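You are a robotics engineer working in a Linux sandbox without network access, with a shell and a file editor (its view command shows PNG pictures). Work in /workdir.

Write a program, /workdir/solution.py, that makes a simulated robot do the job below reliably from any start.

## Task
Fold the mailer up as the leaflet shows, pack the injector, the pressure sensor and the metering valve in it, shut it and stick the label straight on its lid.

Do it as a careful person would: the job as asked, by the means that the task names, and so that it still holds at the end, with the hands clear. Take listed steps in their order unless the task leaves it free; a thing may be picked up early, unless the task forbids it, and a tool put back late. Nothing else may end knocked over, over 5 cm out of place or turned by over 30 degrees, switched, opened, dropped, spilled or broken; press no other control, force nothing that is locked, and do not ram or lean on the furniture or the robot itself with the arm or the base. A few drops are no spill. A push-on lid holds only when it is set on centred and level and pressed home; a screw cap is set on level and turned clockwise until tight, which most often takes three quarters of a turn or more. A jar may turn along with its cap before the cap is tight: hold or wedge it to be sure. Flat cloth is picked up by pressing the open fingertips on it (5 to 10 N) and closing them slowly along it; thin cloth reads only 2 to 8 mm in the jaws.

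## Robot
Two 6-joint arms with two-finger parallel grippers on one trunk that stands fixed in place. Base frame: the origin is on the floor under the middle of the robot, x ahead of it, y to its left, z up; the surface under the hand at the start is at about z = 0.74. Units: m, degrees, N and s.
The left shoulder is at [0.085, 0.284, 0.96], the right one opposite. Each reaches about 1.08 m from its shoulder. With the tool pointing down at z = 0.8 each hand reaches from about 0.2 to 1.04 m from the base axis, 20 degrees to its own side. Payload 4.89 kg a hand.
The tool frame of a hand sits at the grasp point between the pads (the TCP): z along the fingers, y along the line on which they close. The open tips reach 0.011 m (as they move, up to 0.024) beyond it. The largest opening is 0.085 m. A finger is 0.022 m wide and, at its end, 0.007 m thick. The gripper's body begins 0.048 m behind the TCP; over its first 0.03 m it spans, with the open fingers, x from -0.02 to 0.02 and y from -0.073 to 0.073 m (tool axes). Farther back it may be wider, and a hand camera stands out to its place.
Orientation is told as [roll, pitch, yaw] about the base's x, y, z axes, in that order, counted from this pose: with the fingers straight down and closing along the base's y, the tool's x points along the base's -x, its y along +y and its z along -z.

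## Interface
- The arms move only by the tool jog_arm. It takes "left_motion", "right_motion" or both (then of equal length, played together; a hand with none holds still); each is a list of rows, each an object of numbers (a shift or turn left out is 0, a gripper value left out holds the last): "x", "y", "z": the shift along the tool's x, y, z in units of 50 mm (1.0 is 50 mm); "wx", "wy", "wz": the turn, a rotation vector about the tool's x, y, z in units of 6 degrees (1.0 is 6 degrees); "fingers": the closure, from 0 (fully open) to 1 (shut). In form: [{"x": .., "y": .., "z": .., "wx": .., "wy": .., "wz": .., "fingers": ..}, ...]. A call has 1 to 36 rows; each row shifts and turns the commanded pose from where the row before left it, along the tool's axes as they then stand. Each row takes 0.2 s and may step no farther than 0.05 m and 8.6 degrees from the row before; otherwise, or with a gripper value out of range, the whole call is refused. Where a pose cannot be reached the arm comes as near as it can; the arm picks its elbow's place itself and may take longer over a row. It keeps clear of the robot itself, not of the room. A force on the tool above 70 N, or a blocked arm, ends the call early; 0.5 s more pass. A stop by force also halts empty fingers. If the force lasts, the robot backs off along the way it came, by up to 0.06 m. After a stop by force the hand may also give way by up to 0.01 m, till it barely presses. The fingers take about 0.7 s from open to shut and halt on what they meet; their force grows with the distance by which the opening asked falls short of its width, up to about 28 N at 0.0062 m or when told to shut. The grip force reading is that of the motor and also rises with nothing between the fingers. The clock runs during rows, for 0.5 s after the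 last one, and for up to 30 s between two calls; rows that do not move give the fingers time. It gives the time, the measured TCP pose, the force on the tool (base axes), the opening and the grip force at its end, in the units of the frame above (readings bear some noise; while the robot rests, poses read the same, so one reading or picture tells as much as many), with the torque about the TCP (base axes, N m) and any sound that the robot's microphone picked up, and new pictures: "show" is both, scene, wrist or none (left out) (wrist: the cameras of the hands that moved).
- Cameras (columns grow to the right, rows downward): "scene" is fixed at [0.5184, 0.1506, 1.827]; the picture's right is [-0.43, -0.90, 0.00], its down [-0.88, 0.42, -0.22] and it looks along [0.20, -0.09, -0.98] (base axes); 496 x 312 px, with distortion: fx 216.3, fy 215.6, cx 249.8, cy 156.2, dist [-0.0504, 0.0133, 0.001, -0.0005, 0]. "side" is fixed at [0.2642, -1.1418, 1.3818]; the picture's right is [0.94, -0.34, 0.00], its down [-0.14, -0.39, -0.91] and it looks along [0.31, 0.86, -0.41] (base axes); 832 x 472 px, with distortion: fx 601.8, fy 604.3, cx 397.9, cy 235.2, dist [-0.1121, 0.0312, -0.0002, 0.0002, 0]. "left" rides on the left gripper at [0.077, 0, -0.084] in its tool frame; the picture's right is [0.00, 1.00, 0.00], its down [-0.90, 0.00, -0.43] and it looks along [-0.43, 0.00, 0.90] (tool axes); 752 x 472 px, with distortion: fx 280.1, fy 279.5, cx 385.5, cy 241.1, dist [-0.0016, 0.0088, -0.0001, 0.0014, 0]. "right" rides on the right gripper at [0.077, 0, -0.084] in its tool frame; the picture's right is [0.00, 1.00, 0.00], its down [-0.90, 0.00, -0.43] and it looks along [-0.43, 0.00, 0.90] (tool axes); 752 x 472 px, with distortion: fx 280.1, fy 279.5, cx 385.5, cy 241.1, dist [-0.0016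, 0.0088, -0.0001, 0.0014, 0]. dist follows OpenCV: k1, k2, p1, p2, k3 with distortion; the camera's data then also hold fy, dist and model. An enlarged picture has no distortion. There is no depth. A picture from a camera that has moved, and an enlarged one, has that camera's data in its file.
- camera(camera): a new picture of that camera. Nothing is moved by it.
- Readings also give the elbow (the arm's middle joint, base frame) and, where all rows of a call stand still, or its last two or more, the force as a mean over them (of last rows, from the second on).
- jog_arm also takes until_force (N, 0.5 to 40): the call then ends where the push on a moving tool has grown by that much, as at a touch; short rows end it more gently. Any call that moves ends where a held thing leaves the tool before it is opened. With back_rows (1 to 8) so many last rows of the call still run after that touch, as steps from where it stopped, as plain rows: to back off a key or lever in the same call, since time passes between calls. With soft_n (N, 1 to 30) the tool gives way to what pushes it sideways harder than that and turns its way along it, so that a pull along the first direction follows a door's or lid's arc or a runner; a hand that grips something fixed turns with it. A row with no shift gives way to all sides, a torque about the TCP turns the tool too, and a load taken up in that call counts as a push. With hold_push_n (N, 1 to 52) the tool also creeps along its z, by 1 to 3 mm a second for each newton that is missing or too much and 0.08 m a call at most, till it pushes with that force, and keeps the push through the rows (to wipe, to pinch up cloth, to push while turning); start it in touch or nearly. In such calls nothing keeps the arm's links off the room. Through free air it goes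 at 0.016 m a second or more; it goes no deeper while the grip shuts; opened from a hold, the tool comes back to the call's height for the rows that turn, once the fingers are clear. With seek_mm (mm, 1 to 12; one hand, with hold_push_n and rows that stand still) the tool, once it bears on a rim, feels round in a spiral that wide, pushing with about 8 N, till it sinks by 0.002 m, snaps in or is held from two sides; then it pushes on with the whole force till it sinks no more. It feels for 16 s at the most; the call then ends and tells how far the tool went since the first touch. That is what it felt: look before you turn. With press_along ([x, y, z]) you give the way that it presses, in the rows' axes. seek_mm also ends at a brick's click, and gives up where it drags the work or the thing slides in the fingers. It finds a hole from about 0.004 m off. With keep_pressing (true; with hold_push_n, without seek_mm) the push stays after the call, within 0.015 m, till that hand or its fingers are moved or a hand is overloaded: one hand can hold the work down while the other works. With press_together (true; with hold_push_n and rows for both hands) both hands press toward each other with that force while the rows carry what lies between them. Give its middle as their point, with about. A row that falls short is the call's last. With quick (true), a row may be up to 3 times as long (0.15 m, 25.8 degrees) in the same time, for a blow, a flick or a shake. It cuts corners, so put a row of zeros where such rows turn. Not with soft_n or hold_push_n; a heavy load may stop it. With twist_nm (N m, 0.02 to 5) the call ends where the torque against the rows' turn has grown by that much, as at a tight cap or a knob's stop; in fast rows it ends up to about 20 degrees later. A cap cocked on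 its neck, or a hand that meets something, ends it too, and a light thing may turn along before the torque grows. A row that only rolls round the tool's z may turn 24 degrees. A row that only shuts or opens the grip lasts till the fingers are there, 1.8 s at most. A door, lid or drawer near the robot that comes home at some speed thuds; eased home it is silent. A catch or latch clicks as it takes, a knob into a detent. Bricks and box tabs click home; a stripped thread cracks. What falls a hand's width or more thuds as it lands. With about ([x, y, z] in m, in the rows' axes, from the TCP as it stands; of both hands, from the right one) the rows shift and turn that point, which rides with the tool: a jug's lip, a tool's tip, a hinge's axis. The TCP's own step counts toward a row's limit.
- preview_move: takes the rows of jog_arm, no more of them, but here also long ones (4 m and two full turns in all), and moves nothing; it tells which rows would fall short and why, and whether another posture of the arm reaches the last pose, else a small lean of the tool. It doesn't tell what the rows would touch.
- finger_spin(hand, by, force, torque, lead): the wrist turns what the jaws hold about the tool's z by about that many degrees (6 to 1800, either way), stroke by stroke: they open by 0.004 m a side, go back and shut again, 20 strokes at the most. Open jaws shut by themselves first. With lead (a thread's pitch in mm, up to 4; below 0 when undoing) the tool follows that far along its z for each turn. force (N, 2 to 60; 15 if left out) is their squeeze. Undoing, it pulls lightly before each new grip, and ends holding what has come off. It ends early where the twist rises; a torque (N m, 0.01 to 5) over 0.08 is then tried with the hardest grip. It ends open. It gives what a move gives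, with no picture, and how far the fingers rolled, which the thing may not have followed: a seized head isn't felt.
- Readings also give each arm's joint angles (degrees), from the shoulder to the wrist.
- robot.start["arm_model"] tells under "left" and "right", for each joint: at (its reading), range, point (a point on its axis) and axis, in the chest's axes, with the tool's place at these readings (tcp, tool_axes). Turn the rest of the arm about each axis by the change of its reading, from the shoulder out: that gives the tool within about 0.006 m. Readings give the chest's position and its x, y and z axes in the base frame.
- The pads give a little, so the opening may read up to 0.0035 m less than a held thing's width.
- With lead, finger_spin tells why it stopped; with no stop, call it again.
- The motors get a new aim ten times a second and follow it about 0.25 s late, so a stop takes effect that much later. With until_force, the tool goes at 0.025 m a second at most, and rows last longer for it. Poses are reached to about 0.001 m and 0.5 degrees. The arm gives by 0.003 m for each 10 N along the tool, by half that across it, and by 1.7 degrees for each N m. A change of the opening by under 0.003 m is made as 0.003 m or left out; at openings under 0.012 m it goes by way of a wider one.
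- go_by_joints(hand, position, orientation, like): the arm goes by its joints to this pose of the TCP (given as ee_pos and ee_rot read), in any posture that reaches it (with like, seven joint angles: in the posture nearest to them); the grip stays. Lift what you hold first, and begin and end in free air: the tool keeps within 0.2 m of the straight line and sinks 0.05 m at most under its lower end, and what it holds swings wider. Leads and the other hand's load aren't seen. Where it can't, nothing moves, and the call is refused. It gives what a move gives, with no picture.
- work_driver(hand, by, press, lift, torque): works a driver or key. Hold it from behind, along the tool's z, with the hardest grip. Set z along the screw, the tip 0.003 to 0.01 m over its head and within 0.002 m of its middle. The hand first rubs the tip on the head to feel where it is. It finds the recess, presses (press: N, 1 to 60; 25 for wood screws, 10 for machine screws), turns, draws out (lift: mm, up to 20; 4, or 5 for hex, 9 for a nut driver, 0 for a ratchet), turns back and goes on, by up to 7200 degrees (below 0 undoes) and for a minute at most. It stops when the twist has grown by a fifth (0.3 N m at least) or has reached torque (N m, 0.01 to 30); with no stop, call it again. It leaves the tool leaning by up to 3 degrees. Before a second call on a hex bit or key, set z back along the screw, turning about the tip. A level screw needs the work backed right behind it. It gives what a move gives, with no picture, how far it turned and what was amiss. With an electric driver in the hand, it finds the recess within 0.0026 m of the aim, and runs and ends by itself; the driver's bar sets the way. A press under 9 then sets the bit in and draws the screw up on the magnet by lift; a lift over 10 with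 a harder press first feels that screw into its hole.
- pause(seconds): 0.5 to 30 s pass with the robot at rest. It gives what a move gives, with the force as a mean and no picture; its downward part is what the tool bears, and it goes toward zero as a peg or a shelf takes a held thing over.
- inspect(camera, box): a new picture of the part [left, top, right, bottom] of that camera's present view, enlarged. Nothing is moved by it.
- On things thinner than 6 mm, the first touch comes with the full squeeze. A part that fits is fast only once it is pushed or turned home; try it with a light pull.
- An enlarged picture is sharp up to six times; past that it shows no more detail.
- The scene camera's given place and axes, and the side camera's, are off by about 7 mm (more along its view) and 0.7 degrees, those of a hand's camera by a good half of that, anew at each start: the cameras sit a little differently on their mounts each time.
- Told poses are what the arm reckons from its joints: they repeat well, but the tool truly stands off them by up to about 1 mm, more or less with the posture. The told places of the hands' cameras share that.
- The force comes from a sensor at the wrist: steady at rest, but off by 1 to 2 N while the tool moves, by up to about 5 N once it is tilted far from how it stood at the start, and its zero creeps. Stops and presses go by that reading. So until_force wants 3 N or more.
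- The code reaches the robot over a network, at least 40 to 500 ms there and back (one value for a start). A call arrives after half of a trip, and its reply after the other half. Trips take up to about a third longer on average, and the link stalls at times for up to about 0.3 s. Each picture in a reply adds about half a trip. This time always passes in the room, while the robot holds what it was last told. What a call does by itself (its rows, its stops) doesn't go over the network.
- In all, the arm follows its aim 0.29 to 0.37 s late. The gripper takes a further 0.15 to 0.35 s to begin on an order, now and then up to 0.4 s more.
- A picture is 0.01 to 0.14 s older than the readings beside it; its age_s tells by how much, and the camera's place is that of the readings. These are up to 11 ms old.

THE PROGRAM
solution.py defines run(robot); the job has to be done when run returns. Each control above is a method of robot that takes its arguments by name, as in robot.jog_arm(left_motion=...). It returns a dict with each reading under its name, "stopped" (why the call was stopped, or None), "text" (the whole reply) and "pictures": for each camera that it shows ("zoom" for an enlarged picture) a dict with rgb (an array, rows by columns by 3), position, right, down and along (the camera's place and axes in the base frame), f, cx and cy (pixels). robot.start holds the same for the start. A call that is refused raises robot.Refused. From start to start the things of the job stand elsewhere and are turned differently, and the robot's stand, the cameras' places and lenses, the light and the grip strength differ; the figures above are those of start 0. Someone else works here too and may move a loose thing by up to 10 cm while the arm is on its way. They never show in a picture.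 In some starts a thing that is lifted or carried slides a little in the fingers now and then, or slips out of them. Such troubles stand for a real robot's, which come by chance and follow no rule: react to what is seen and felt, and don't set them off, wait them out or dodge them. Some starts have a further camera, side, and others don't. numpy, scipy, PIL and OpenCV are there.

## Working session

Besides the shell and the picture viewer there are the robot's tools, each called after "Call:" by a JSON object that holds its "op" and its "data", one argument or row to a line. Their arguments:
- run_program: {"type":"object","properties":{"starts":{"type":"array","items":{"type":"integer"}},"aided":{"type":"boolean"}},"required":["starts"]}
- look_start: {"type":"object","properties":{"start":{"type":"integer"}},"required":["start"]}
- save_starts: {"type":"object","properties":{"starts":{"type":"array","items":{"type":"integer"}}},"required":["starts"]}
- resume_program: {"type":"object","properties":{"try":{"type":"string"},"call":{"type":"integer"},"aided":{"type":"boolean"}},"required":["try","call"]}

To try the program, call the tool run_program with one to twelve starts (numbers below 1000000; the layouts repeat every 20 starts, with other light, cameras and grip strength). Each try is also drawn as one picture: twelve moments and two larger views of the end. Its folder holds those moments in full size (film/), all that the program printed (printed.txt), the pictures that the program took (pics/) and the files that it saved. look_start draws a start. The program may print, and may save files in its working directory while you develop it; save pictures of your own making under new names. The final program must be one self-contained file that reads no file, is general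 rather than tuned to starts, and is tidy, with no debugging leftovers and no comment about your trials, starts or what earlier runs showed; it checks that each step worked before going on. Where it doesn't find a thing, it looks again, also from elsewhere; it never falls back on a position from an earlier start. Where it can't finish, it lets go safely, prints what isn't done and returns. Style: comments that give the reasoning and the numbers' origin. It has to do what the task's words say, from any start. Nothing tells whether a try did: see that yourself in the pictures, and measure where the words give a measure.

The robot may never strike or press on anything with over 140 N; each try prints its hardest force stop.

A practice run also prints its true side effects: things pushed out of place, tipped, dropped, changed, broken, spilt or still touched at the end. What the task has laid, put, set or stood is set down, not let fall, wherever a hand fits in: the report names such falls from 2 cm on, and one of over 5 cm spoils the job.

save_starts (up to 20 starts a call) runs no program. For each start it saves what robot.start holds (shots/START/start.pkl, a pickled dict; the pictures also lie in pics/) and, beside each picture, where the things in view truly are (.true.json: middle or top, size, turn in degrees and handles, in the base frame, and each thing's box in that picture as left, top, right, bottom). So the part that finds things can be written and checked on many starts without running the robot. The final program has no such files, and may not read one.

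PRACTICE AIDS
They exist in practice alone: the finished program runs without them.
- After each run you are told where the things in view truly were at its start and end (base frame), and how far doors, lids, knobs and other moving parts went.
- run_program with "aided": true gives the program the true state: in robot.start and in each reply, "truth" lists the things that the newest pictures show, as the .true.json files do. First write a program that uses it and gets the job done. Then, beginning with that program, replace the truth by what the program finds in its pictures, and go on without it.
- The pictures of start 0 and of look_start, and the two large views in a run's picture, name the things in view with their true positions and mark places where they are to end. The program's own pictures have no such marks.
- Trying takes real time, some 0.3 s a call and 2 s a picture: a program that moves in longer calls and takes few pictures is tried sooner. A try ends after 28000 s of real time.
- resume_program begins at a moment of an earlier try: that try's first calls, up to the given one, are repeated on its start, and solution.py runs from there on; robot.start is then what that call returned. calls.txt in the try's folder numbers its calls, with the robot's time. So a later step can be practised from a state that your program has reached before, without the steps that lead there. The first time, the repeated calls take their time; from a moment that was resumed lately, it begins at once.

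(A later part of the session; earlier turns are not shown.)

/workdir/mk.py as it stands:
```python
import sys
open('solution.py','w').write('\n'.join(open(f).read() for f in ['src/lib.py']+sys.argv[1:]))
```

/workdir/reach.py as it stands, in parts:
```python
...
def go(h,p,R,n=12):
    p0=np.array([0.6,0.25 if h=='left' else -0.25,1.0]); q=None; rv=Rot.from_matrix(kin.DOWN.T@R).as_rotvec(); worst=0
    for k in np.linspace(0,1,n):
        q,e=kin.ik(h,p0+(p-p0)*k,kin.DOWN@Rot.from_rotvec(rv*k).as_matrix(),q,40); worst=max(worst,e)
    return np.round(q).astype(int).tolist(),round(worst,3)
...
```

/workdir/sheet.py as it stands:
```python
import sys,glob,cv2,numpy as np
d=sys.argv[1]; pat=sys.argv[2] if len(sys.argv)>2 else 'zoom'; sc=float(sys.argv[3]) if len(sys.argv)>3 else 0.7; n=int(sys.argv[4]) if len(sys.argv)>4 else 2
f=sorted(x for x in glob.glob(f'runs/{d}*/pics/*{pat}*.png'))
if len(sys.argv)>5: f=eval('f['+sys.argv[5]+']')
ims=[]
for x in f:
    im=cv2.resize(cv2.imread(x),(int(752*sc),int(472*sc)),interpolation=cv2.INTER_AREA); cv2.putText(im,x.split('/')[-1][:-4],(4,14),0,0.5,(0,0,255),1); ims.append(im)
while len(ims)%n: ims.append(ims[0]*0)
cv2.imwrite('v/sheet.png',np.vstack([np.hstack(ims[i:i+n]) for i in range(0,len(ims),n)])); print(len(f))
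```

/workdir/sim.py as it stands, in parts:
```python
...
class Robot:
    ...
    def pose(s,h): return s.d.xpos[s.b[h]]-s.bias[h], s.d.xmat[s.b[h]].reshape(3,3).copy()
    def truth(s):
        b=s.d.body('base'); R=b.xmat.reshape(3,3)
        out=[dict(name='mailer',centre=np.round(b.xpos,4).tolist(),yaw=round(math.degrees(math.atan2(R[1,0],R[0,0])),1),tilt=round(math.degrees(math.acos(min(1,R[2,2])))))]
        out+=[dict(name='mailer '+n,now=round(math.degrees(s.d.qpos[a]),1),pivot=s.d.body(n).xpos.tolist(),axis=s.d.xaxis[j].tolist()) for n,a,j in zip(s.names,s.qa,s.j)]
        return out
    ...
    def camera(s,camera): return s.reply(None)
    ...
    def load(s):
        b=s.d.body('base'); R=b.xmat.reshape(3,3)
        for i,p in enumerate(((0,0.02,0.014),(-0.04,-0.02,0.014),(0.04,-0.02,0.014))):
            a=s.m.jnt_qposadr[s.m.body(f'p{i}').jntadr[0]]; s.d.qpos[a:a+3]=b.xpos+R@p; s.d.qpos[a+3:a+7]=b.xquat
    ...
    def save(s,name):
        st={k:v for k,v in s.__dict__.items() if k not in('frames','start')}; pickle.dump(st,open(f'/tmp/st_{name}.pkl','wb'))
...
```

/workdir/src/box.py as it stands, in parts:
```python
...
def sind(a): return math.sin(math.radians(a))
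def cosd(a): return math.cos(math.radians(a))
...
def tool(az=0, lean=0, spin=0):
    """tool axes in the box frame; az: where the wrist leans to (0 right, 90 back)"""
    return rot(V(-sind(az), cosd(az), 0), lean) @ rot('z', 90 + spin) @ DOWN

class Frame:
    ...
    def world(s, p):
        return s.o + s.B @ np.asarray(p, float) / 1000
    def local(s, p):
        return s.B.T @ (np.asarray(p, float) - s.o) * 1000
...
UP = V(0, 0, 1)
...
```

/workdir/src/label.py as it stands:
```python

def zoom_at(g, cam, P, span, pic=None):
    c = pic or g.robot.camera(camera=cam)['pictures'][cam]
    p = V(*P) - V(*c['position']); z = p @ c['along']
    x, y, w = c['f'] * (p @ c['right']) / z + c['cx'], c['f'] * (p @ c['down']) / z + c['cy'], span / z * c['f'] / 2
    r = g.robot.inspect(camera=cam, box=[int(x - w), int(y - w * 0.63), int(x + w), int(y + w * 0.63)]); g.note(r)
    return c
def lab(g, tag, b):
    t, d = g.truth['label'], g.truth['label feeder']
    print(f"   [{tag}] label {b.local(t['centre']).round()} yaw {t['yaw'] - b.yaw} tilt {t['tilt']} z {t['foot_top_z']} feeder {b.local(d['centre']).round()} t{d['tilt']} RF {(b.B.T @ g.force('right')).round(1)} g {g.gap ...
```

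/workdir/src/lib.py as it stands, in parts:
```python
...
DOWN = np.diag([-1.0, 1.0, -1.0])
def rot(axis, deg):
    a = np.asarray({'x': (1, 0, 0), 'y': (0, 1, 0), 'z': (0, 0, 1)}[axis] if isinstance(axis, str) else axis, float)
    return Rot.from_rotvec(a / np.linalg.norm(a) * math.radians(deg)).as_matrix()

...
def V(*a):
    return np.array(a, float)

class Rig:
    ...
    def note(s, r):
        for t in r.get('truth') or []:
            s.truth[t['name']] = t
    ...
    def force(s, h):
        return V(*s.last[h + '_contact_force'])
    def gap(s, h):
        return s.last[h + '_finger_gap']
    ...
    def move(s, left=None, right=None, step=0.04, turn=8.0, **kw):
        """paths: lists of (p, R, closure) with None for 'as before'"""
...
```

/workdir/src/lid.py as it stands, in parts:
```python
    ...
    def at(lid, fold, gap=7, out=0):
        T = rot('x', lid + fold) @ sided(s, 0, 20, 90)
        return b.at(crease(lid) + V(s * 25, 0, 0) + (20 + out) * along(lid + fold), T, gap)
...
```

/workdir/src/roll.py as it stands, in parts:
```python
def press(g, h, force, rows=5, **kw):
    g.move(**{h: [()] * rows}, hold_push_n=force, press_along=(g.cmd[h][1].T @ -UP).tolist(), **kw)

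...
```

View /workdir/v/sheet.png

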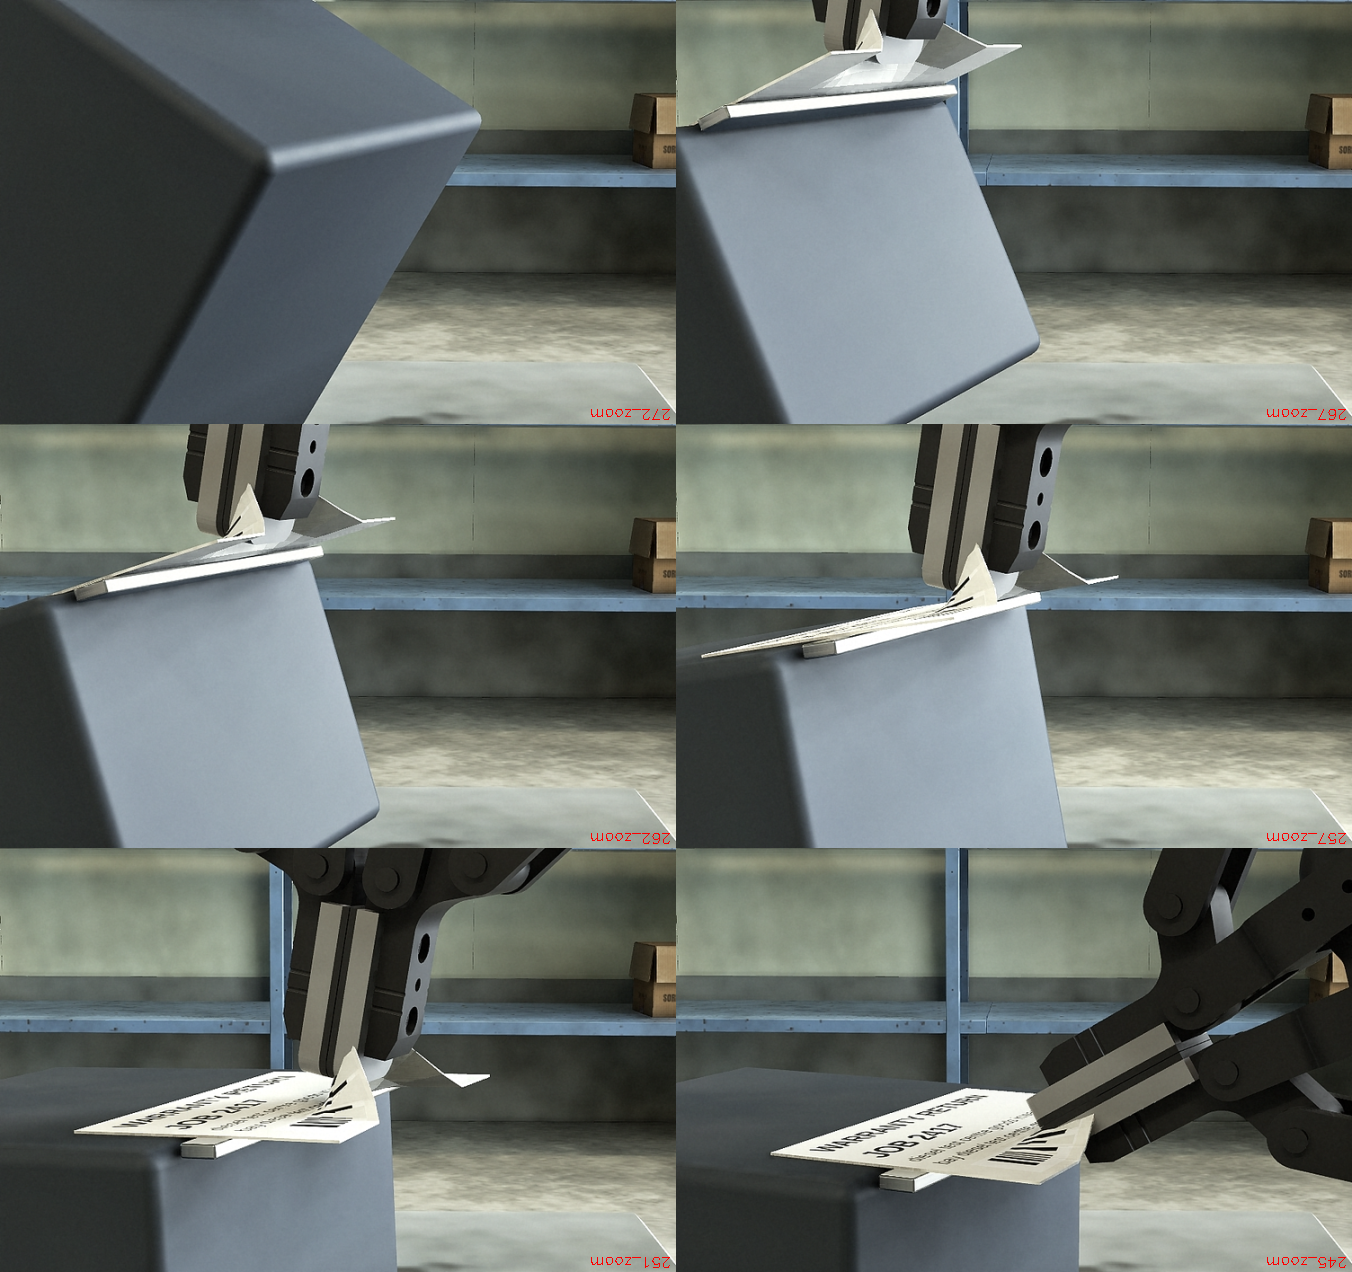

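```bash
cd /workdir && cat reach.py | head -40 && python3 - <<'EOF'
import json,glob
for s in range(20):
    T={}
    for f in glob.glob(f'/workdir/shots/{s}/pics/*.true.json'):
        for t in json.load(open(f))['things']: T[t['name']]=t
    print(s, T['label']['centre'], T['label']['yaw'], T['label']['size'], T['label feeder']['centre'], T['label feeder']['size'])
EOF
```

```text
import numpy as np, kin
from scipy.spatial.transform import Rotation as Rot
ns={}; exec(open('src/lib.py').read()+open('src/box.py').read()+open('src/walls.py').read()+open('src/roll.py').read()+open('src/lid.py').read(),ns); globals().update(ns)
def go(h,p,R,n=12):
    p0=np.array([0.6,0.25 if h=='left' else -0.25,1.0]); q=None; rv=Rot.from_matrix(kin.DOWN.T@R).as_rotvec(); worst=0
    for k in np.linspace(0,1,n):
        q,e=kin.ik(h,p0+(p-p0)*k,kin.DOWN@Rot.from_rotvec(rv*k).as_matrix(),q,40); worst=max(worst,e)
    return np.round(q).astype(int).tolist(),round(worst,3)
if __name__=='__main__':
  for x in (0.56,0.67,0.72):
    b=Frame((x,0.0),-90)
    for s in (-1,1):
      for lid,lean,spin in ((-12,55,90),(0,55,90),(-12,45,90),(-25,45,90),(0,55,-90)):
        p,R,_=b.at((s*70,60,105),rot('x',lid)@sided(s,0,lean,spin)); print(x,HAND[s],lid,lean,spin,go(HAND[s],p,R))
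      p,R,_=b.at((s*25,70,135),rot('x',105)@sided(s,0,20,90)); print(x,HAND[s],'tuck',go(HAND[s],p,R))
0 [0.64, -0.403, 0.816] -81.0 [0.09, 0.06, 0.0] [0.692, -0.395, 0.777] [0.12, 0.118, 0.075]
1 [0.67, -0.344, 0.816] -114.0 [0.09, 0.06, 0.0] [0.718, -0.365, 0.777] [0.12, 0.118, 0.075]Traceback (most recent call last):
  File "<stdin>", line 6, in <module>
KeyError: 'label feeder'
```

```bash
cd /workdir && python3 - <<'EOF'
import json,glob
from reach import *
for s in range(20):
    T={}
    for f in glob.glob(f'/workdir/shots/{s}/pics/*.true.json'):
        for t in json.load(open(f))['things']: T[t['name']]=t
    if 'label' not in T: print(s,'none'); continue
    t=T['label']; f=Frame(t['centre'],t['yaw'],0.816)
    out=[]
    for az,lean in ((180,35),(180,50),(150,50)):
        Tt=f.B.T@rot('z',-90)@tool(az,lean,0)
        p,R,_=f.at((-30,55,0),Tt); out.append(go('left',p,R)[1])
    for pitch in (30,15,0):
        p,R,_=f.at((0,-13,5),tool(-90,90-pitch,90)); out.append(go('right',p,R)[1])
    for pitch in (30,):
        p,R,_=f.at((0,-13,5),tool(-90,90-pitch,-90)); out.append(go('left',p,R)[1])
    print(s, t['centre'], t['yaw'], [k for k in T if 'mailer' not in k and k not in('label','injector','pressure sensor','metering valve')], out)
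EOF
```

```text
0 [0.64, -0.403, 0.816] -81.0 ['label feeder'] [np.float64(0.0), np.float64(0.0), np.float64(0.199), np.float64(0.0), np.float64(0.0), np.float64(0.116), np.float64(0.093)]
1 [0.67, -0.344, 0.816] -114.0 ['label feeder'] [np.float64(0.0), np.float64(0.0), np.float64(0.28), np.float64(0.0), np.float64(0.0), np.float64(0.0), np.float64(0.0)]
2 [0.734, -0.348, 0.816] -104.0 [] [np.float64(0.2), np.float64(0.055), np.float64(0.459), np.float64(0.0), np.float64(0.0), np.float64(0.0), np.float64(0.0)]
3 [0.682, -0.4, 0.816] -100.0 [] [np.float64(0.141), np.float64(0.0), np.float64(0.4), np.float64(0.0), np.float64(0.0), np.float64(0.055), np.float64(0.0)]
4 [0.736, -0.366, 0.816] -80.0 [] [np.float64(0.121), np.float64(0.0), np.float64(0.419), np.float64(0.0), np.float64(0.0), np.float64(0.0), np.float64(0.201)]
5 [0.838, -0.481, 0.816] -83.0 [] [np.float64(0.797), np.float64(0.593), np.float64(1.001), np.float64(0.0), np.float64(0.0), np.float64(0.0), np.float64(0.622)]
6 [0.841, -0.362, 0.816] -58.0 [] [np.float64(0.404), np.float64(0.284), np.float64(0.943), np.float64(0.0), np.float64(0.0), np.float64(0.0), np.float64(0.6)]
7 [0.827, -0.267, 0.816] -93.0 [] [np.float64(0.299), np.float64(0.144), np.float64(0.672), np.float64(0.0), np.float64(0.0), np.float64(0.0), np.float64(0.0)]
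8 [0.838, -0.39, 0.816] -50.0 [] [np.float64(0.423), np.float64(0.305), np.float64(0.903), np.float64(0.0), np.float64(0.0), np.float64(0.0), np.float64(1.053)]
9 [0.629, -0.345, 0.816] -52.0 ['label feeder'] [np.float64(0.0), np.float64(0.0), np.float64(0.0), np.float64(0.0), np.float64(0.0), np.float64(0.034), np.float64(0.36)]
10 [0.813, -0.259, 0.816] -67.0 ['label feeder'] [np.float64(0.046), np.float64(0.0), np.float64(0.441), np.float64(0.0), np.float64(0.0), np.float64(0.0), np.float64(0.161)]
11 [0.908, -0.316, 0.816] -75.0 ['label feeder'] [np.float64(0.576), np.float64(0.467), np.float64(0.951), np.float64(0.0), np.float64(0.0), np.float64(0.0), np.float64(0.445)]
12 [0.685, -0.26, 0.816] -87.0 ['label feeder'] [np.float64(0.0), np.float64(0.0), np.float64(0.0), np.float64(0.0), np.float64(0.0), np.float64(0.027), np.float64(0.0)]
13 [0.839, -0.427, 0.816] -119.0 [] [np.float64(0.796), np.float64(0.59), np.float64(0.984), np.float64(0.0), np.float64(0.0), np.float64(0.0), np.float64(0.238)]
14 [0.722, -0.403, 0.816] -114.0 ['label feeder'] [np.float64(0.37), np.float64(0.219), np.float64(0.557), np.float64(0.0), np.float64(0.0), np.float64(0.0), np.float64(0.0)]
15 [0.802, -0.405, 0.816] -76.0 [] [np.float64(0.454), np.float64(0.337), np.float64(0.915), np.float64(0.0), np.float64(0.0), np.float64(0.0), np.float64(0.479)]
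16 [0.854, -0.363, 0.816] -118.0 [] [np.float64(0.644), np.float64(0.518), np.float64(0.99), np.float64(0.0), np.float64(0.0), np.float64(0.0), np.float64(0.105)]
17 [0.783, -0.378, 0.816] -83.0 ['label feeder'] [np.float64(0.371), np.float64(0.231), np.float64(0.614), np.float64(0.0), np.float64(0.0), np.float64(0.0), np.float64(0.288)]
18 [0.792, -0.368, 0.816] -105.0 ['label feeder'] [np.float64(0.447), np.float64(0.331), np.float64(0.932), np.float64(0.0), np.float64(0.0), np.float64(0.0), np.float64(0.016)]
19 [0.84, -0.367, 0.816] -85.0 [] [np.float64(0.509), np.float64(0.412), np.float64(0.988), np.float64(0.0), np.float64(0.0), np.float64(0.0), np.float64(0.344)]
```

```bash
cd /workdir && cat > src/r8.py <<'EOF'
def run(robot):
    g = Rig(robot)
    g.note(robot.camera(camera='scene'))
    t = g.truth['label']
    f = Frame(t['centre'], t['yaw'], 0.816)
    R = rot('z', -90) @ tool(180, 55, -90)
    cam = f.world((0, -5, 25)) - R @ V(-0.43, 0, 0.9) * 0.30
    g.move(left=[(V(0.7, 0.1, 1.0), DOWN), (cam - R @ V(0.077, 0, -0.084), R, 0)], right=[(V(0.55, -0.33, 1.0), DOWN)])
    pic = robot.camera(camera='left')['pictures']['left']
    at = lambda v, z, pitch, gap=0: f.at((0, v, z), tool(-90, 90 - pitch, 90), gap)
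    see = lambda tag: (zoom_at(g, 'left', f.world((0, 0, 15)), 0.15, pic), lab(g, tag, f))
    F = lambda tag: print(tag, (f.B.T @ g.force('right')).round(1), f.local(g.pose('right')[0] + g.pose('right')[1][:, 2] * 0.0237).round(1), g.gap('right'))
    arc = lambda a, pitch, gap, r=40: at(22 - r * cosd(a), r * sind(a), pitch, gap)
    g.move(right=[f.at((0, -90, 110), tool(-90, 30, 90), 30), at(-60, 25, 25, 30), at(-17, -2, 25, 30), at(-17, -2, 25, 12), (), ()]); F('at')
    for a in (5, 10, 15, 20, 25):
        g.move(right=[arc(a, 25, 12), ()], step=0.003); F(f'arc {a}')
        if a in (10, 20): see(f'arc {a}')
    g.move(right=[arc(25, 25, 0), (), (), ()]); see('pinched')
    for a in (30, 35, 40, 45, 50, 55, 60):
        g.move(right=[arc(a, a, 0), ()], step=0.003); F(f'arc {a}')
        if a in (40, 60): see(f'arc {a}')
    for r in (43, 46, 50, 55):
        g.move(right=[arc(60, 60, 0, r), ()], step=0.003); F(f'pull {r}')
    see('free')
EOF
python3 mk.py src/box.py src/walls.py src/roll.py src/lid.py src/label.py src/r8.py
```

```text
(no output)
```

Call:
{"op": "resume_program", "data": {
  "try": "039_start14",
  "call": 183,
  "aided": true
}}

```text
start 14: the program ran to its end; ended at 460 s after 27 calls; force stops 0; side effects: none; picture: runs/042_start14/film.png
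truly, at the start (base frame, m): mailer middle [0.715, -0.007, 0.741], turned -85.0 degrees; injector middle [0.649, 0.325, 0.75], turned -84.0 degrees; mailer inside top [0.719, -0.007, 0.743], turned -85.0 degrees; pressure sensor middle [0.802, 0.307, 0.752], turned -74.0 degrees; metering valve middle [0.89, 0.216, 0.751], turned -115.0 degrees; label middle [0.722, -0.403, 0.816], turned -114.0 degrees; mailer right front ear middle [0.651, -0.134, 0.741], turned to -0.0 degrees (shut 90.0, open 0.0); mailer right inner wall middle [0.73, -0.195, 0.741], turned to 0.0 degrees (shut 90.0, open 0.0); mailer right wall top middle [0.728, -0.167, 0.741], turned to 0.0 degrees (shut 90.0, open 0.0); mailer right outer wall middle [0.725, -0.137, 0.741], turned to -0.0 degrees (shut 90.0, open 0.0); mailer front wall middle [0.64, -0.013, 0.741], turned to 0.0 degrees (shut 90.0, open 0.0); mailer right back ear middle [0.798, -0.122, 0.741], turned to 0.0 degrees (shut 90.0, open 0.0); label feeder middle [0.77, -0.424, 0.777], turned -114.0 degrees; mailer left inner wall middle [0.7, 0.181, 0.741], turned to 0.0 degrees (shut 90.0, open 0.0); mailer left wall top middle [0.702, 0.152, 0.741], turned to -0.0 degrees (shut 90.0, open 0.0); mailer left outer wall middle [0.704, 0.122, 0.741], turned to -0.0 degrees (shut 90.0, open 0.0)
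truly, at the end (base frame, m): injector middle [0.649, 0.325, 0.75], turned -84.0 degrees; pressure sensor middle [0.802, 0.307, 0.752], turned -74.0 degrees; metering valve middle [0.858, 0.141, 0.758], turned -99.0 degrees; label middle [0.722, -0.403, 0.815], turned -114.0 degrees; label feeder middle [0.77, -0.424, 0.777], turned -114.0 degrees; mailer right wall top middle [0.643, -0.132, 0.794], turned to 93.9 degrees (shut 90.0, open 0.0); mailer right outer wall middle [0.642, -0.136, 0.768], turned to 89.5 degrees (shut 90.0, open 0.0); mailer right inner wall middle [0.643, -0.129, 0.768], turned to 85.3 degrees (shut 90.0, open 0.0); mailer lid middle [0.65, -0.032, 0.792], turned to 91.5 degrees (shut 90.0, open 0.0); mailer tuck flap middle [0.603, -0.029, 0.767], turned to 88.0 degrees (shut 90.0, open 0.0); mailer front wall middle [0.6, -0.029, 0.768], turned to 89.2 degrees (shut 90.0, open 0.0); mailer left wall top middle [0.656, 0.068, 0.794], turned to 93.5 degrees (shut 90.0, open 0.0); mailer left outer wall middle [0.657, 0.071, 0.768], turned to 89.5 degrees (shut 90.0, open 0.0)
truly, parts that move: mailer right front ear turns from 90 (shut) to 0 (open) degrees: -0 at the start, -0 to -0 on the way, -0 at the end; mailer right inner wall turns from 90 (shut) to 0 (open) degrees: 0 at the start, 0 to 85.3 on the way, 85.3 at the end; mailer right wall top turns from 90 (shut) to 0 (open) degrees: 0 at the start, 0 to 93.9 on the way, 93.9 at the end; mailer right outer wall turns from 90 (shut) to 0 (open) degrees: -0 at the start, -0 to 89.5 on the way, 89.5 at the end; mailer front wall turns from 90 (shut) to 0 (open) degrees: 0 at the start, 0 to 89.2 on the way, 89.2 at the end; mailer right back ear turns from 90 (shut) to 0 (open)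 degrees: 0 at the start, 0 to 0 on the way, 0 at the end; mailer left inner wall turns from 90 (shut) to 0 (open) degrees: 0 at the start, 0 to 85.7 on the way, 85.7 at the end; mailer left wall top turns from 90 (shut) to 0 (open) degrees: -0 at the start, -0 to 93.5 on the way, 93.5 at the end
at [-0.9 -0.5  1.2] [ -0.4 -17.6  -1.3] 0.0121
arc 5 [-1.   0.1  1.2] [ -0.6 -18.3   4.1] 0.0121
arc 10 [-0.6 -0.1  0.8] [ -0.4 -18.4   7.1] 0.0121
   [arc 10] label [0. 0. 3.] yaw 0.0 tilt 0 z [0.815, 0.822] feeder [ -0.  52. -39.] t0 RF [-0.6 -0.1  0.8] g 0.0121 LF [0.3, -1.8, 1.2]
arc 15 [-0.7  0.1  1.1] [ -0.7 -17.2  10.8] 0.0121
arc 20 [-1.2 -0.5  1. ] [ -0.6 -16.2  13.8] 0.0121
   [arc 20] label [0. 0. 7.] yaw 0.0 tilt 0 z [0.815, 0.83] feeder [ -0.  52. -39.] t0 RF [-1.2 -0.5  1. ] g 0.0121 LF [0.3, -1.4, 1.4]
arc 25 [-1.3  0.2  1.5] [ -0.4 -15.1  16.9] 0.0121
   [pinched] label [0. 0. 9.] yaw 0.0 tilt 0 z [0.815, 0.835] feeder [ -0.  52. -39.] t0 RF [-1.  -3.3  2.9] g 0.0007 LF [0.0, -1.9, 1.4]
   >> ['stopped in row 3 (right hand): the held thing left the tool; the commanded pose is now the measured one']
arc 30 [-1.  -1.3  4. ] [ -0.  -12.8  21.2] 0.0
arc 35 [-1.2 -0.9  2.3] [ -0.3 -10.8  22.9] 0.0
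arc 40 [-0.6 -0.1  1.1] [-0.2 -8.8 25.4] 0.0
   [arc 40] label [ 0.  0. -1.] yaw 0.0 tilt 0 z [0.815, 0.816] feeder [ -0.  52. -39.] t0 RF [-0.6 -0.1  1.1] g 0.0 LF [0.3, -1.7, 1.2]
arc 45 [-0.7  0.   0.8] [ 0.5 -6.5 28.4] 0.0
arc 50 [-0.4 -0.2  1. ] [-0.  -3.6 31. ] 0.0
arc 55 [ 0.4 -0.   0.5] [ 0.2 -1.2 32.8] 0.0
arc 60 [-0.8 -0.5  0.5] [-0.1  2.4 35. ] 0.0
   [arc 60] label [ 0.  0. -1.] yaw 0.0 tilt 0 z [0.815, 0.816] feeder [ -0.  52. -39.] t0 RF [-0.8 -0.5  0.5] g 0.0 LF [0.3, -1.7, 1.6]
pull 43 [-0.1 -0.5  0.2] [-0.   0.7 37.7] 0.0
pull 46 [-0.1 -0.7  0.6] [-0.3 -1.  39.7] 0.0
pull 50 [ 0.1 -0.5  0. ] [-0.2 -3.1 43.6] 0.0
pull 55 [-0.1 -0.5  0.1] [-0.3 -5.2 47.4] 0.0
   [free] label [ 0.  0. -1.] yaw 0.0 tilt 0 z [0.815, 0.816] feeder [ -0.  52. -39.] t0 RF [-0.1 -0.5  0.1] g 0.0 LF [0.3, -1.6, 1.2]
```

```bash
cd /workdir && python3 sheet.py 042 zoom 0.9 2 && python3 -c "
from PIL import Image
im=Image.open('/workdir/v/sheet.png').rotate(180); im.save('/workdir/v/sheet.png')"
```

```text
6
```

View /workdir/v/sheet.png

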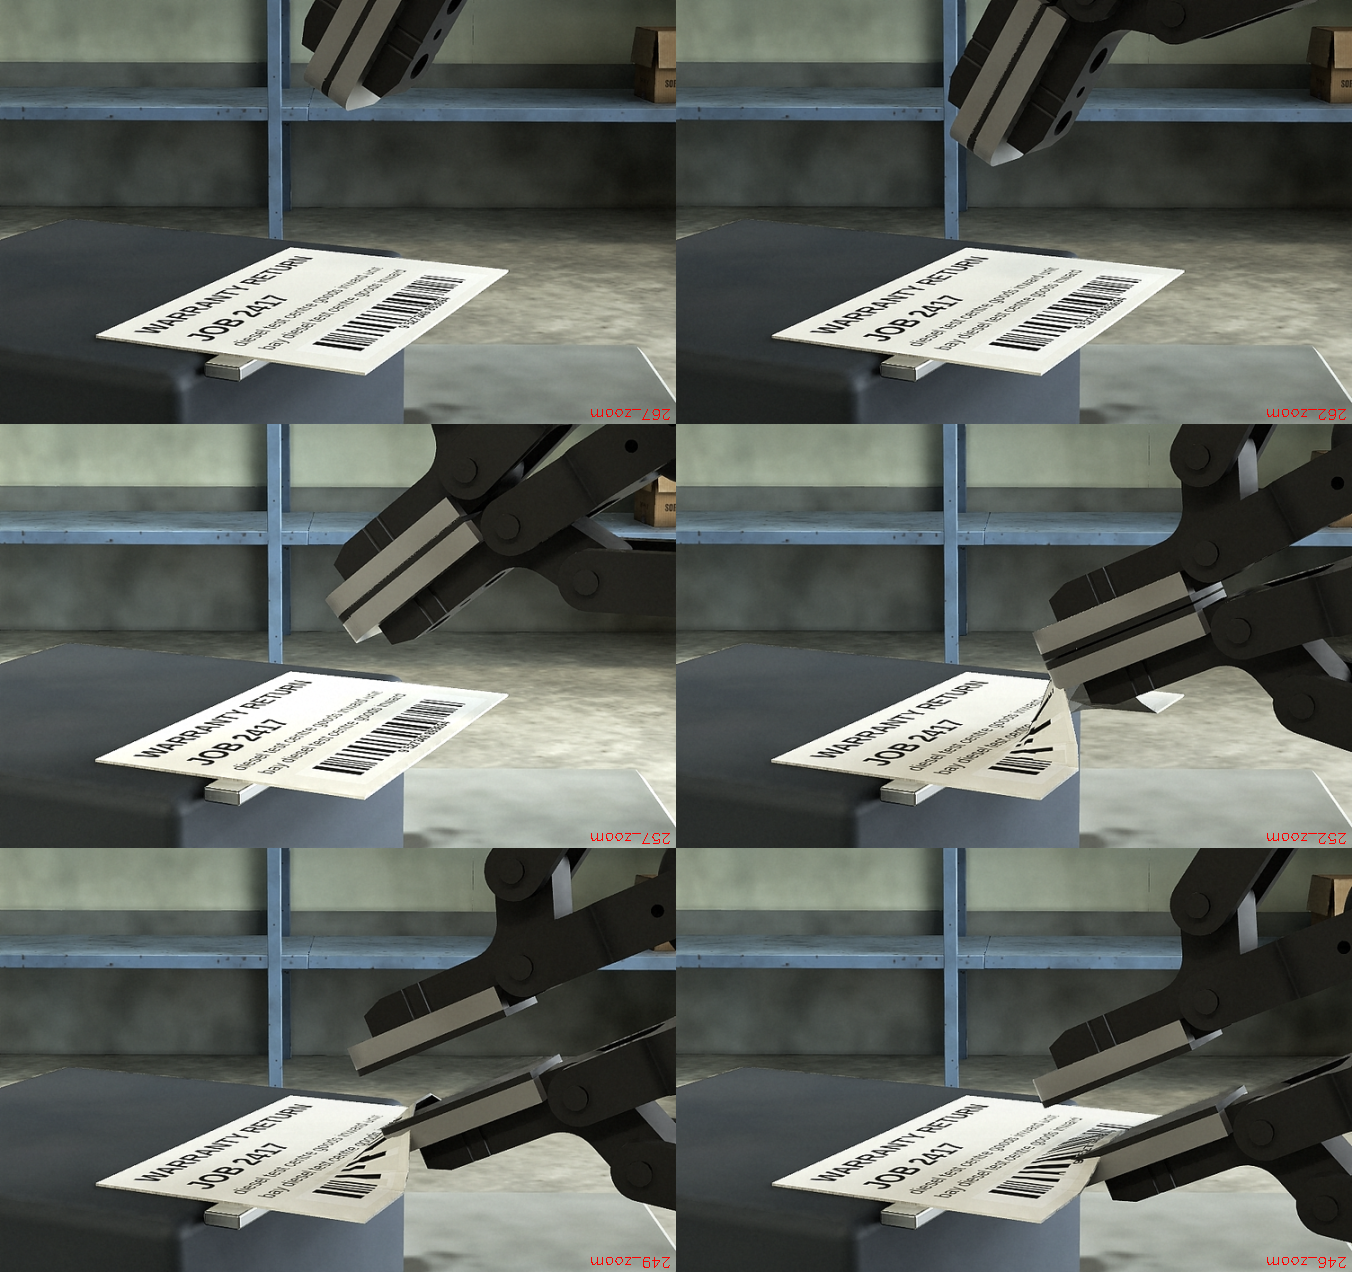

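```bash
cd /workdir
cat > src/r8.py <<'EOF'
def run(robot):
    g = Rig(robot)
    g.note(robot.camera(camera='scene'))
    t = g.truth['label']
    f = Frame(t['centre'], t['yaw'], 0.816)
    mode = 'flat' if t['yaw'] < -100 else 'up'
    at = lambda v, z, pitch, gap=0: f.at((0, v, z), tool(-90, 90 - pitch, 90), gap)
    def see(tag):
        g.note(robot.camera(camera='right')); lab(g, tag, f)
    F = lambda tag: print(tag, (f.B.T @ g.force('right')).round(1), f.local(g.pose('right')[0] + g.pose('right')[1][:, 2] * 0.0237).round(1), g.gap('right'), g.force('left').round(1))
    TL = f.B.T @ rot('z', -90) @ tool(180, 45, 0)
    hold = lambda z: f.at((-30, 50, z), TL, on=UP)
    g.move(right=[(V(0.5, -0.4, 1.05), DOWN)])
    g.move(left=[(V(0.7, 0.05, 1.0), DOWN), hold(80), hold(8)])
    g.move(right=[f.at((0, -90, 110), tool(-90, 30, 90), 30), at(-60, 25, 25, 30), at(-12, 0, 25, 30)]); F('at')
    g.move(left=[hold(-4)], step=0.004)
    press(g, 'left', 40, keep_pressing=True)
    g.move(right=[at(-12, 0, 25, 0), (), (), ()]); F('pinched'); see('pinched')
    for k in range(1, 25):
        d = 1.5 * k
        r = g.move(right=[at(-12 - d, 0.1 * d, 25) if mode == 'flat' else at(-12 + 0.01 * d * d, d, 25), ()], step=0.003); F(f'{mode} {d}')
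        if k % 6 == 0: see(k)
        if np.linalg.norm(g.force('right')) > 45: break
    see('end')
EOF
python3 mk.py src/box.py src/walls.py src/roll.py src/lid.py src/label.py src/r8.py
```

```text
(no output)
```

Call:
{"op": "run_program", "data": {
  "starts": [12,1],
  "aided": true
}}

```text
start 12: the program ran to its end; ended at 51 s after 37 calls; force stops 0; side effects: wp label feed is still touched; picture: runs/043_start12/film.png
truly, at the start (base frame, m): mailer middle [0.704, 0.031, 0.741], turned 43.0 degrees; injector middle [0.565, 0.34, 0.75], turned -97.0 degrees; mailer inside top [0.701, 0.034, 0.743], turned 43.0 degrees; pressure sensor middle [0.739, 0.373, 0.752], turned -105.0 degrees; metering valve middle [0.797, 0.271, 0.751], turned 0.0 degrees; label middle [0.685, -0.26, 0.816], turned -87.0 degrees; mailer left inner wall middle [0.565, -0.097, 0.741], turned to 0.0 degrees (shut 90.0, open 0.0); mailer right lid wing middle [0.684, 0.217, 0.741], turned to 0.0 degrees (shut 90.0, open 0.0); mailer left wall top middle [0.587, -0.077, 0.741], turned to -0.0 degrees (shut 90.0, open 0.0); mailer tuck flap middle [0.555, 0.193, 0.741], turned to -0.0 degrees (shut 90.0, open 0.0); mailer left outer wall middle [0.609, -0.057, 0.741], turned to -0.0 degrees (shut 90.0, open 0.0); mailer left front ear middle [0.665, -0.105, 0.741], turned to -0.0 degrees (shut 90.0, open 0.0); label feeder middle [0.738, -0.257, 0.777], turned -87.0 degrees; mailer left back ear middle [0.565, 0.004, 0.741], turned to 0.0 degrees (shut 90.0, open 0.0); mailer lid middle [0.603, 0.141, 0.741], turned to -0.0 degrees (shut 90.0, open 0.0); mailer right back ear middle [0.743, 0.168, 0.741], turned to 0.0 degrees (shut 90.0, open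 0.0)
truly, at the end (base frame, m): mailer middle [0.704, 0.031, 0.741], turned 43.0 degrees; injector middle [0.565, 0.34, 0.75], turned -97.0 degrees; mailer inside top [0.701, 0.034, 0.743], turned 43.0 degrees; pressure sensor middle [0.739, 0.373, 0.752], turned -105.0 degrees; metering valve middle [0.797, 0.271, 0.751], turned 0.0 degrees; label middle [0.685, -0.261, 0.816], turned -86.0 degrees; label feeder middle [0.738, -0.258, 0.777], turned -86.0 degrees; mailer left front ear middle [0.665, -0.105, 0.741], turned to -0.0 degrees (shut 90.0, open 0.0); mailer front wall middle [0.755, -0.024, 0.741], turned to 0.0 degrees (shut 90.0, open 0.0); mailer left outer wall middle [0.609, -0.057, 0.741], turned to -0.0 degrees (shut 90.0, open 0.0); mailer left wall top middle [0.587, -0.077, 0.741], turned to -0.0 degrees (shut 90.0, open 0.0); mailer left inner wall middle [0.565, -0.097, 0.741], turned to 0.0 degrees (shut 90.0, open 0.0); mailer left back ear middle [0.565, 0.004, 0.741], turned to 0.0 degrees (shut 90.0, open 0.0); mailer right front ear middle [0.843, 0.059, 0.741], turned to -0.0 degrees (shut 90.0, open 0.0); mailer back wall middle [0.653, 0.087, 0.741], turned to -0.0 degrees (shut 90.0, open 0.0); mailer right outer wall middle [0.8, 0.119, 0.741], turned to -0.0 degrees (shut 90.0, open 0.0)
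truly, parts that move: mailer left inner wall turns from 90 (shut) to 0 (open) degrees: 0 at the start, 0 to 0 on the way, 0 at the end; mailer right lid wing turns from 90 (shut) to 0 (open) degrees: 0 at the start, 0 to 0 on the way, 0 at the end; mailer left wall top turns from 90 (shut) to 0 (open) degrees: -0 at the start, -0 to -0 on the way, -0 at the end; mailer tuck flap turns from 90 (shut) to 0 (open) degrees: -0 at the start, -0 to -0 on the way, -0 at the end; mailer left outer wall turns from 90 (shut) to 0 (open) degrees: -0 at the start, -0 to -0 on the way, -0 at the end; mailer left front ear turns from 90 (shut) to 0 (open) degrees: -0 at the start, -0 to -0 on the way, -0 at the end; mailer left back ear turns from 90 (shut) to 0 (open) degrees: 0 at the start, 0 to 0 on the way, 0 at the end; mailer lid turns from 90 (shut) to 0 (open) degrees: -0 at the start, -0 to -0 on the way, -0 at the end
 0 z [0.815, 0.824] feeder [ -0.  53. -39.] t0 RF [-1.3 -0.4 -1.1] g 0.0004 LF [-5.9, 2.0, 40.1]
up 1.5 [-2.   0.2 -4.2] [ -1.  -12.6   0.5] 0.0004 [-6.4  2.9 40.7]
up 3.0 [-1.7 -0.4 -9.2] [ -1.  -12.6   0.5] 0.0004 [-6.2  2.3 40.2]
up 4.5 [ -0.7  -0.5 -12.6] [ -1.  -12.7   0.5] 0.0004 [-6.7  2.4 40.8]
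up 6.0 [ -1.4  -0.8 -15.2] [ -1.  -12.6   0.6] 0.0004 [-6.   2.1 40.7]
up 7.5 [ -1.2  -1.6 -19.8] [ -0.9 -12.6   0.7] 0.0004 [-5.9  1.6 40.5]
up 9.0 [ -0.3  -2.  -22.4] [ -0.8 -12.5   0.7] 0.0004 [-6.2  1.8 40.4]
   [6] label [0. 0. 4.] yaw 0.0 tilt 0 z [0.815, 0.825] feeder [ -0.  53. -39.] t0 RF [ -0.3  -2.  -22.4] g 0.0004 LF [-6.2, 1.8, 40.4]
up 10.5 [ -1.4  -0.8 -27.8] [ -0.4 -12.1   1.4] 0.0009 [-5.6  1.9 40.9]
up 12.0 [ -1.7  -0.4 -30.8] [ -0.5 -10.5   4.2] 0.002 [-2.7  2.2 42.9]
up 13.5 [  0.4  -0.9 -31.6] [-0.4 -9.5  5.7] 0.0024 [-1.2  2.6 41.5]
up 15.0 [ -0.1   0.1 -33.2] [-0.6 -9.1  6.9] 0.0033 [-0.5  2.9 42.2]
up 16.5 [  0.6  -0.8 -34.2] [-0.3 -8.7  7.9] 0.0035 [ 1.8  1.7 41.6]
up 18.0 [ -2.3  -0.8 -35.3] [-0.5 -8.   9.1] 0.004 [ 3.6  0.9 41.9]
   [12] label [ 1.  4. 11.] yaw 1.0 tilt 3 z [0.819, 0.835] feeder [ -0.  55. -36.] t3 RF [ -2.3  -0.8 -35.3] g 0.004 LF [3.6, 0.9, 41.9]
up 19.5 [  0.3  -1.  -35.9] [-0.6 -8.1 10.5] 0.0048 [ 4.6  0.8 42.2]
up 21.0 [ -1.4  -2.6 -33.8] [-0.3 -7.9 12.2] 0.0059 [ 4.3  0.7 41.9]
up 22.5 [  0.5  -4.7 -25.4] [-0.4 -7.3 17.7] 0.0064 [-3.5  1.6 39.8]
   >> ['stopped in row 2 (right hand): the held thing left the tool; the commanded pose is now the measured one']
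up 24.0 [ 0.   2.1 -0.8] [-0.4 -5.9 25.9] 0.0 [-5.4  1.4 39. ]
up 25.5 [ 0.3  2.  -1.4] [-0.2 -5.  25.4] 0.0 [-5.6  1.7 38.6]
up 27.0 [ 0.2  2.8 -1.1] [ 0.5 -4.4 26.1] 0.0 [-5.7  1.5 38.8]
   [18] label [ 1. -0.  0.] yaw 1.0 tilt 0 z [0.815, 0.816] feeder [  1.  53. -39.] t0 RF [ 0.2  2.8 -1.1] g 0.0 LF [-5.7, 1.5, 38.8]
up 28.5 [ 0.2  2.1 -0.5] [ 0.  -2.9 27.9] 0.0 [-5.5  1.3 38.8]
up 30.0 [ 0.7  2.4 -1.4] [ 0.  -2.7 29.3] 0.0 [-5.2  0.9 38.6]
up 31.5 [-0.1  2.1 -1.8] [ 0.5 -1.5 30.1] 0.0 [-5.6  1.3 38.4]
up 33.0 [-0.1  2.3 -0.6] [ 0.7 -1.1 31.9] 0.0 [-5.6  1.4 39. ]
up 34.5 [ 0.3  2.  -1. ] [ 0.4  0.5 33.7] 0.0 [-5.3  1.2 38.6]
up 36.0 [-0.3  2.1 -0.7] [ 0.3  1.9 35.5] 0.0 [-5.3  1.3 38.6]
   [24] label [ 1. -0.  0.] yaw 1.0 tilt 0 z [0.815, 0.816] feeder [  1.  53. -39.] t0 RF [-0.3  2.1 -0.7] g 0.0 LF [-5.3, 1.3, 38.6]
   [end] label [ 1. -0.  0.] yaw 1.0 tilt 0 z [0.815, 0.816] feeder [  1.  53. -39.] t0 RF [-0.3  2.1 -0.7] g 0.0 LF [-5.3, 1.3, 38.6]

start 1: the program ran to its end; ended at 47 s after 37 calls; force stops 0; side effects: wp label feed is still touched; picture: runs/043_start1/film.png
truly, at the start (base frame, m): mailer middle [0.742, -0.08, 0.741], turned 108.0 degrees; injector middle [0.574, 0.266, 0.75], turned -98.0 degrees; mailer inside top [0.738, -0.081, 0.743], turned 108.0 degrees; pressure sensor middle [0.671, 0.196, 0.752], turned -80.0 degrees; metering valve middle [0.78, 0.262, 0.751], turned -55.0 degrees; label middle [0.67, -0.344, 0.816], turned -114.0 degrees; label feeder middle [0.718, -0.365, 0.777], turned -114.0 degrees; mailer left lid wing middle [0.633, -0.232, 0.741], turned to 0.0 degrees (shut 90.0, open 0.0); mailer left back ear middle [0.709, -0.218, 0.741], turned to 0.0 degrees (shut 90.0, open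 0.0); mailer lid middle [0.6, -0.126, 0.741], turned to -0.0 degrees (shut 90.0, open 0.0); mailer tuck flap middle [0.533, -0.147, 0.741], turned to -0.0 degrees (shut 90.0, open 0.0); mailer right inner wall middle [0.684, 0.1, 0.741], turned to 0.0 degrees (shut 90.0, open 0.0); mailer back wall middle [0.67, -0.103, 0.741], turned to -0.0 degrees (shut 90.0, open 0.0); mailer left outer wall middle [0.782, -0.204, 0.741], turned to -0.0 degrees (shut 90.0, open 0.0); mailer left wall top middle [0.791, -0.232, 0.741], turned to -0.0 degrees (shut 90.0, open 0.0); mailer left inner wall middle [0.8, -0.26, 0.741], turned to 0.0 degrees (shut 90.0, open 0.0)
truly, at the end (base frame, m): mailer middle [0.742, -0.08, 0.741], turned 108.0 degrees; injector middle [0.574, 0.266, 0.75], turned -98.0 degrees; mailer inside top [0.738, -0.081, 0.743], turned 108.0 degrees; pressure sensor middle [0.671, 0.196, 0.752], turned -80.0 degrees; metering valve middle [0.78, 0.262, 0.751], turned -55.0 degrees; label middle [0.67, -0.344, 0.815], turned -114.0 degrees; label feeder middle [0.718, -0.366, 0.777], turned -114.0 degrees; mailer left lid wing middle [0.633, -0.232, 0.741], turned to 0.0 degrees (shut 90.0, open 0.0); mailer left inner wall middle [0.8, -0.26, 0.741], turned to 0.0 degrees (shut 90.0, open 0.0); mailer left back ear middle [0.709, -0.218, 0.741], turned to 0.0 degrees (shut 90.0, open 0.0); mailer left wall top middle [0.791, -0.232, 0.741], turned to -0.0 degrees (shut 90.0, open 0.0); mailer left outer wall middle [0.782, -0.204, 0.741], turned to -0.0 degrees (shut 90.0, open 0.0); mailer tuck flap middle [0.533, -0.147, 0.741], turned to -0.0 degrees (shut 90.0, open 0.0); mailer lid middle [0.6, -0.126, 0.741], turned to -0.0 degrees (shut 90.0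, open 0.0); mailer left front ear middle [0.85, -0.173, 0.741], turned to -0.0 degrees (shut 90.0, open 0.0); mailer back wall middle [0.67, -0.103, 0.741], turned to -0.0 degrees (shut 90.0, open 0.0)
truly, parts that move: mailer left lid wing turns from 90 (shut) to 0 (open) degrees: 0 at the start, 0 to 0 on the way, 0 at the end; mailer left back ear turns from 90 (shut) to 0 (open) degrees: 0 at the start, 0 to 0 on the way, 0 at the end; mailer lid turns from 90 (shut) to 0 (open) degrees: -0 at the start, -0 to -0 on the way, -0 at the end; mailer tuck flap turns from 90 (shut) to 0 (open) degrees: -0 at the start, -0 to -0 on the way, -0 at the end; mailer right inner wall turns from 90 (shut) to 0 (open) degrees: 0 at the start, 0 to 0 on the way, 0 at the end; mailer back wall turns from 90 (shut) to 0 (open) degrees: -0 at the start, -0 to -0 on the way, -0 at the end; mailer left outer wall turns from 90 (shut) to 0 (open) degrees: -0 at the start, -0 to -0 on the way, -0 at the end; mailer left wall top turns from 90 (shut) to 0 (open) degrees: -0 at the start, -0 to -0 on the way, -0 at the end
-0.9 -0.1] g 0.0004 LF [-5.3, 9.4, 39.5]
flat 1.5 [-0.7  2.1  1. ] [ -0.2 -12.2   0.8] 0.0004 [-5.1  9.2 39.8]
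flat 3.0 [-0.7  5.3  1.1] [ -0.2 -12.3   0.9] 0.0004 [-5.4  9.5 40. ]
flat 4.5 [-0.7 10.9  1.3] [ -0.2 -12.5   0.9] 0.0004 [-5.6  9.7 40.1]
flat 6.0 [-0.6 13.5  0.2] [ -0.2 -12.7   1. ] 0.0004 [-5.7  9.7 40.4]
flat 7.5 [-0.4 16.   0.1] [ -0.3 -12.8   1. ] 0.0004 [-6.1  9.8 40.2]
flat 9.0 [-3.5 22.2  0. ] [  0.  -13.    0.9] 0.0004 [-6.3  9.9 40.3]
   [6] label [0. 0. 4.] yaw 0.0 tilt 0 z [0.815, 0.824] feeder [ -0.  52. -39.] t0 RF [-3.5 22.2  0. ] g 0.0004 LF [-6.3, 9.9, 40.3]
flat 10.5 [-4.5 24.9  0. ] [ -0.2 -13.    1. ] 0.0004 [-6.3  9.7 40.4]
flat 12.0 [-4.1 28.3  0. ] [ -0.2 -13.1   1. ] 0.0004 [-6.8 10.3 40.6]
flat 13.5 [-3.1 30.6  0.1] [ -0.5 -14.1   1.3] 0.0004 [-6.8 10.4 40.8]
flat 15.0 [-2.8 30.7  0.2] [ -0.3 -15.4   1.9] 0.0004 [-6.7 10.1 40.7]
flat 16.5 [-2.6 31.1  2. ] [ -0.1 -16.6   2.3] 0.0004 [-6.6  9.9 40.6]
flat 18.0 [-2.2 31.4  2.8] [ -0.1 -18.    2.9] 0.0004 [-6.6 10.3 40.7]
   [12] label [0. 0. 3.] yaw 0.0 tilt 0 z [0.815, 0.823] feeder [ -0.  52. -39.] t0 RF [-2.2 31.4  2.8] g 0.0004 LF [-6.6, 10.3, 40.7]
flat 19.5 [ 0.4 31.3  2.5] [  0.  -19.4   3.3] 0.0008 [-6.4 10.2 40.3]
flat 21.0 [-2.4 31.1  1.5] [ -0.1 -21.3   3.3] 0.0008 [-6.7 10.3 40.7]
flat 22.5 [ 0.5 27.4  0.8] [ -0.1 -24.5   2.6] 0.0012 [-6.8 10.5 40.7]
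flat 24.0 [ 0.5 23.3 -1.4] [ -0.1 -27.3   1.9] 0.0008 [-6.2 10.  40.7]
   >> ['stopped in row 2 (right hand): the held thing left the tool; the commanded pose is now the measured one']
flat 25.5 [-0.9  1.   0. ] [ -0.8 -36.8   2.6] 0.0 [-5.7 10.  40.4]
flat 27.0 [-0.5 -0.  -0.3] [  0.  -38.4   3.1] 0.0 [-5.1  9.1 39.9]
   [18] label [ 0.  0. -1.] yaw 0.0 tilt 0 z [0.815, 0.816] feeder [  1.  53. -39.] t0 RF [-0.5 -0.  -0.3] g 0.0 LF [-5.1, 9.1, 39.9]
flat 28.5 [-0.5  0.6  0. ] [ -0.2 -40.3   3. ] 0.0 [-5.1  9.  40. ]
flat 30.0 [-0.3  0.7  0. ] [ -0.2 -42.2   2.6] 0.0 [-5.3  9.3 39.9]
flat 31.5 [-0.1  1.2 -0.2] [ -0.1 -42.8   3.5] 0.0 [-5.1  8.9 40.1]
flat 33.0 [-0.3  0.9 -0.4] [ -0.3 -44.9   3.2] 0.0 [-5.1  9.3 40.1]
flat 34.5 [-0.8  0.8 -0.2] [ -0.4 -46.5   4.1] 0.0 [-5.1  9.1 39.8]
flat 36.0 [-0.3  1.   0. ] [ -0.5 -48.1   3.4] 0.0 [-5.   9.  39.8]
   [24] label [ 0.  0. -1.] yaw 0.0 tilt 0 z [0.815, 0.816] feeder [  1.  53. -39.] t0 RF [-0.3  1.   0. ] g 0.0 LF [-5.0, 9.0, 39.8]
   [end] label [ 0.  0. -1.] yaw 0.0 tilt 0 z [0.815, 0.816] feeder [  1.  53. -39.] t0 RF [-0.3  1.   0. ] g 0.0 LF [-5.0, 9.0, 39.8]
```

```bash
cd /workdir
python3 - <<'EOF'
from PIL import Image
L=[('042_start14',252,(230,170,680,440)),('042_start14',249,(230,170,680,440)),('041_start14',267,(330,260,752,472)),('041_start14',257,(230,190,752,472))]
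out=Image.new('RGB',(1700,1020))
for i,(r,n,b) in enumerate(L):
    im=Image.open(f'runs/{r}/pics/{n}_zoom.png')
    if r.startswith('042'): b=(130,20,660,330)
    c=im.crop(b); s=850/c.size[0]; c=c.resize((850,int(c.size[1]*s)),Image.LANCZOS).rotate(180)
    out.paste(c,((i%2)*850,(i//2)*510))
out.save('v/lab_close.png')
EOF
```

```text
(no output)
```

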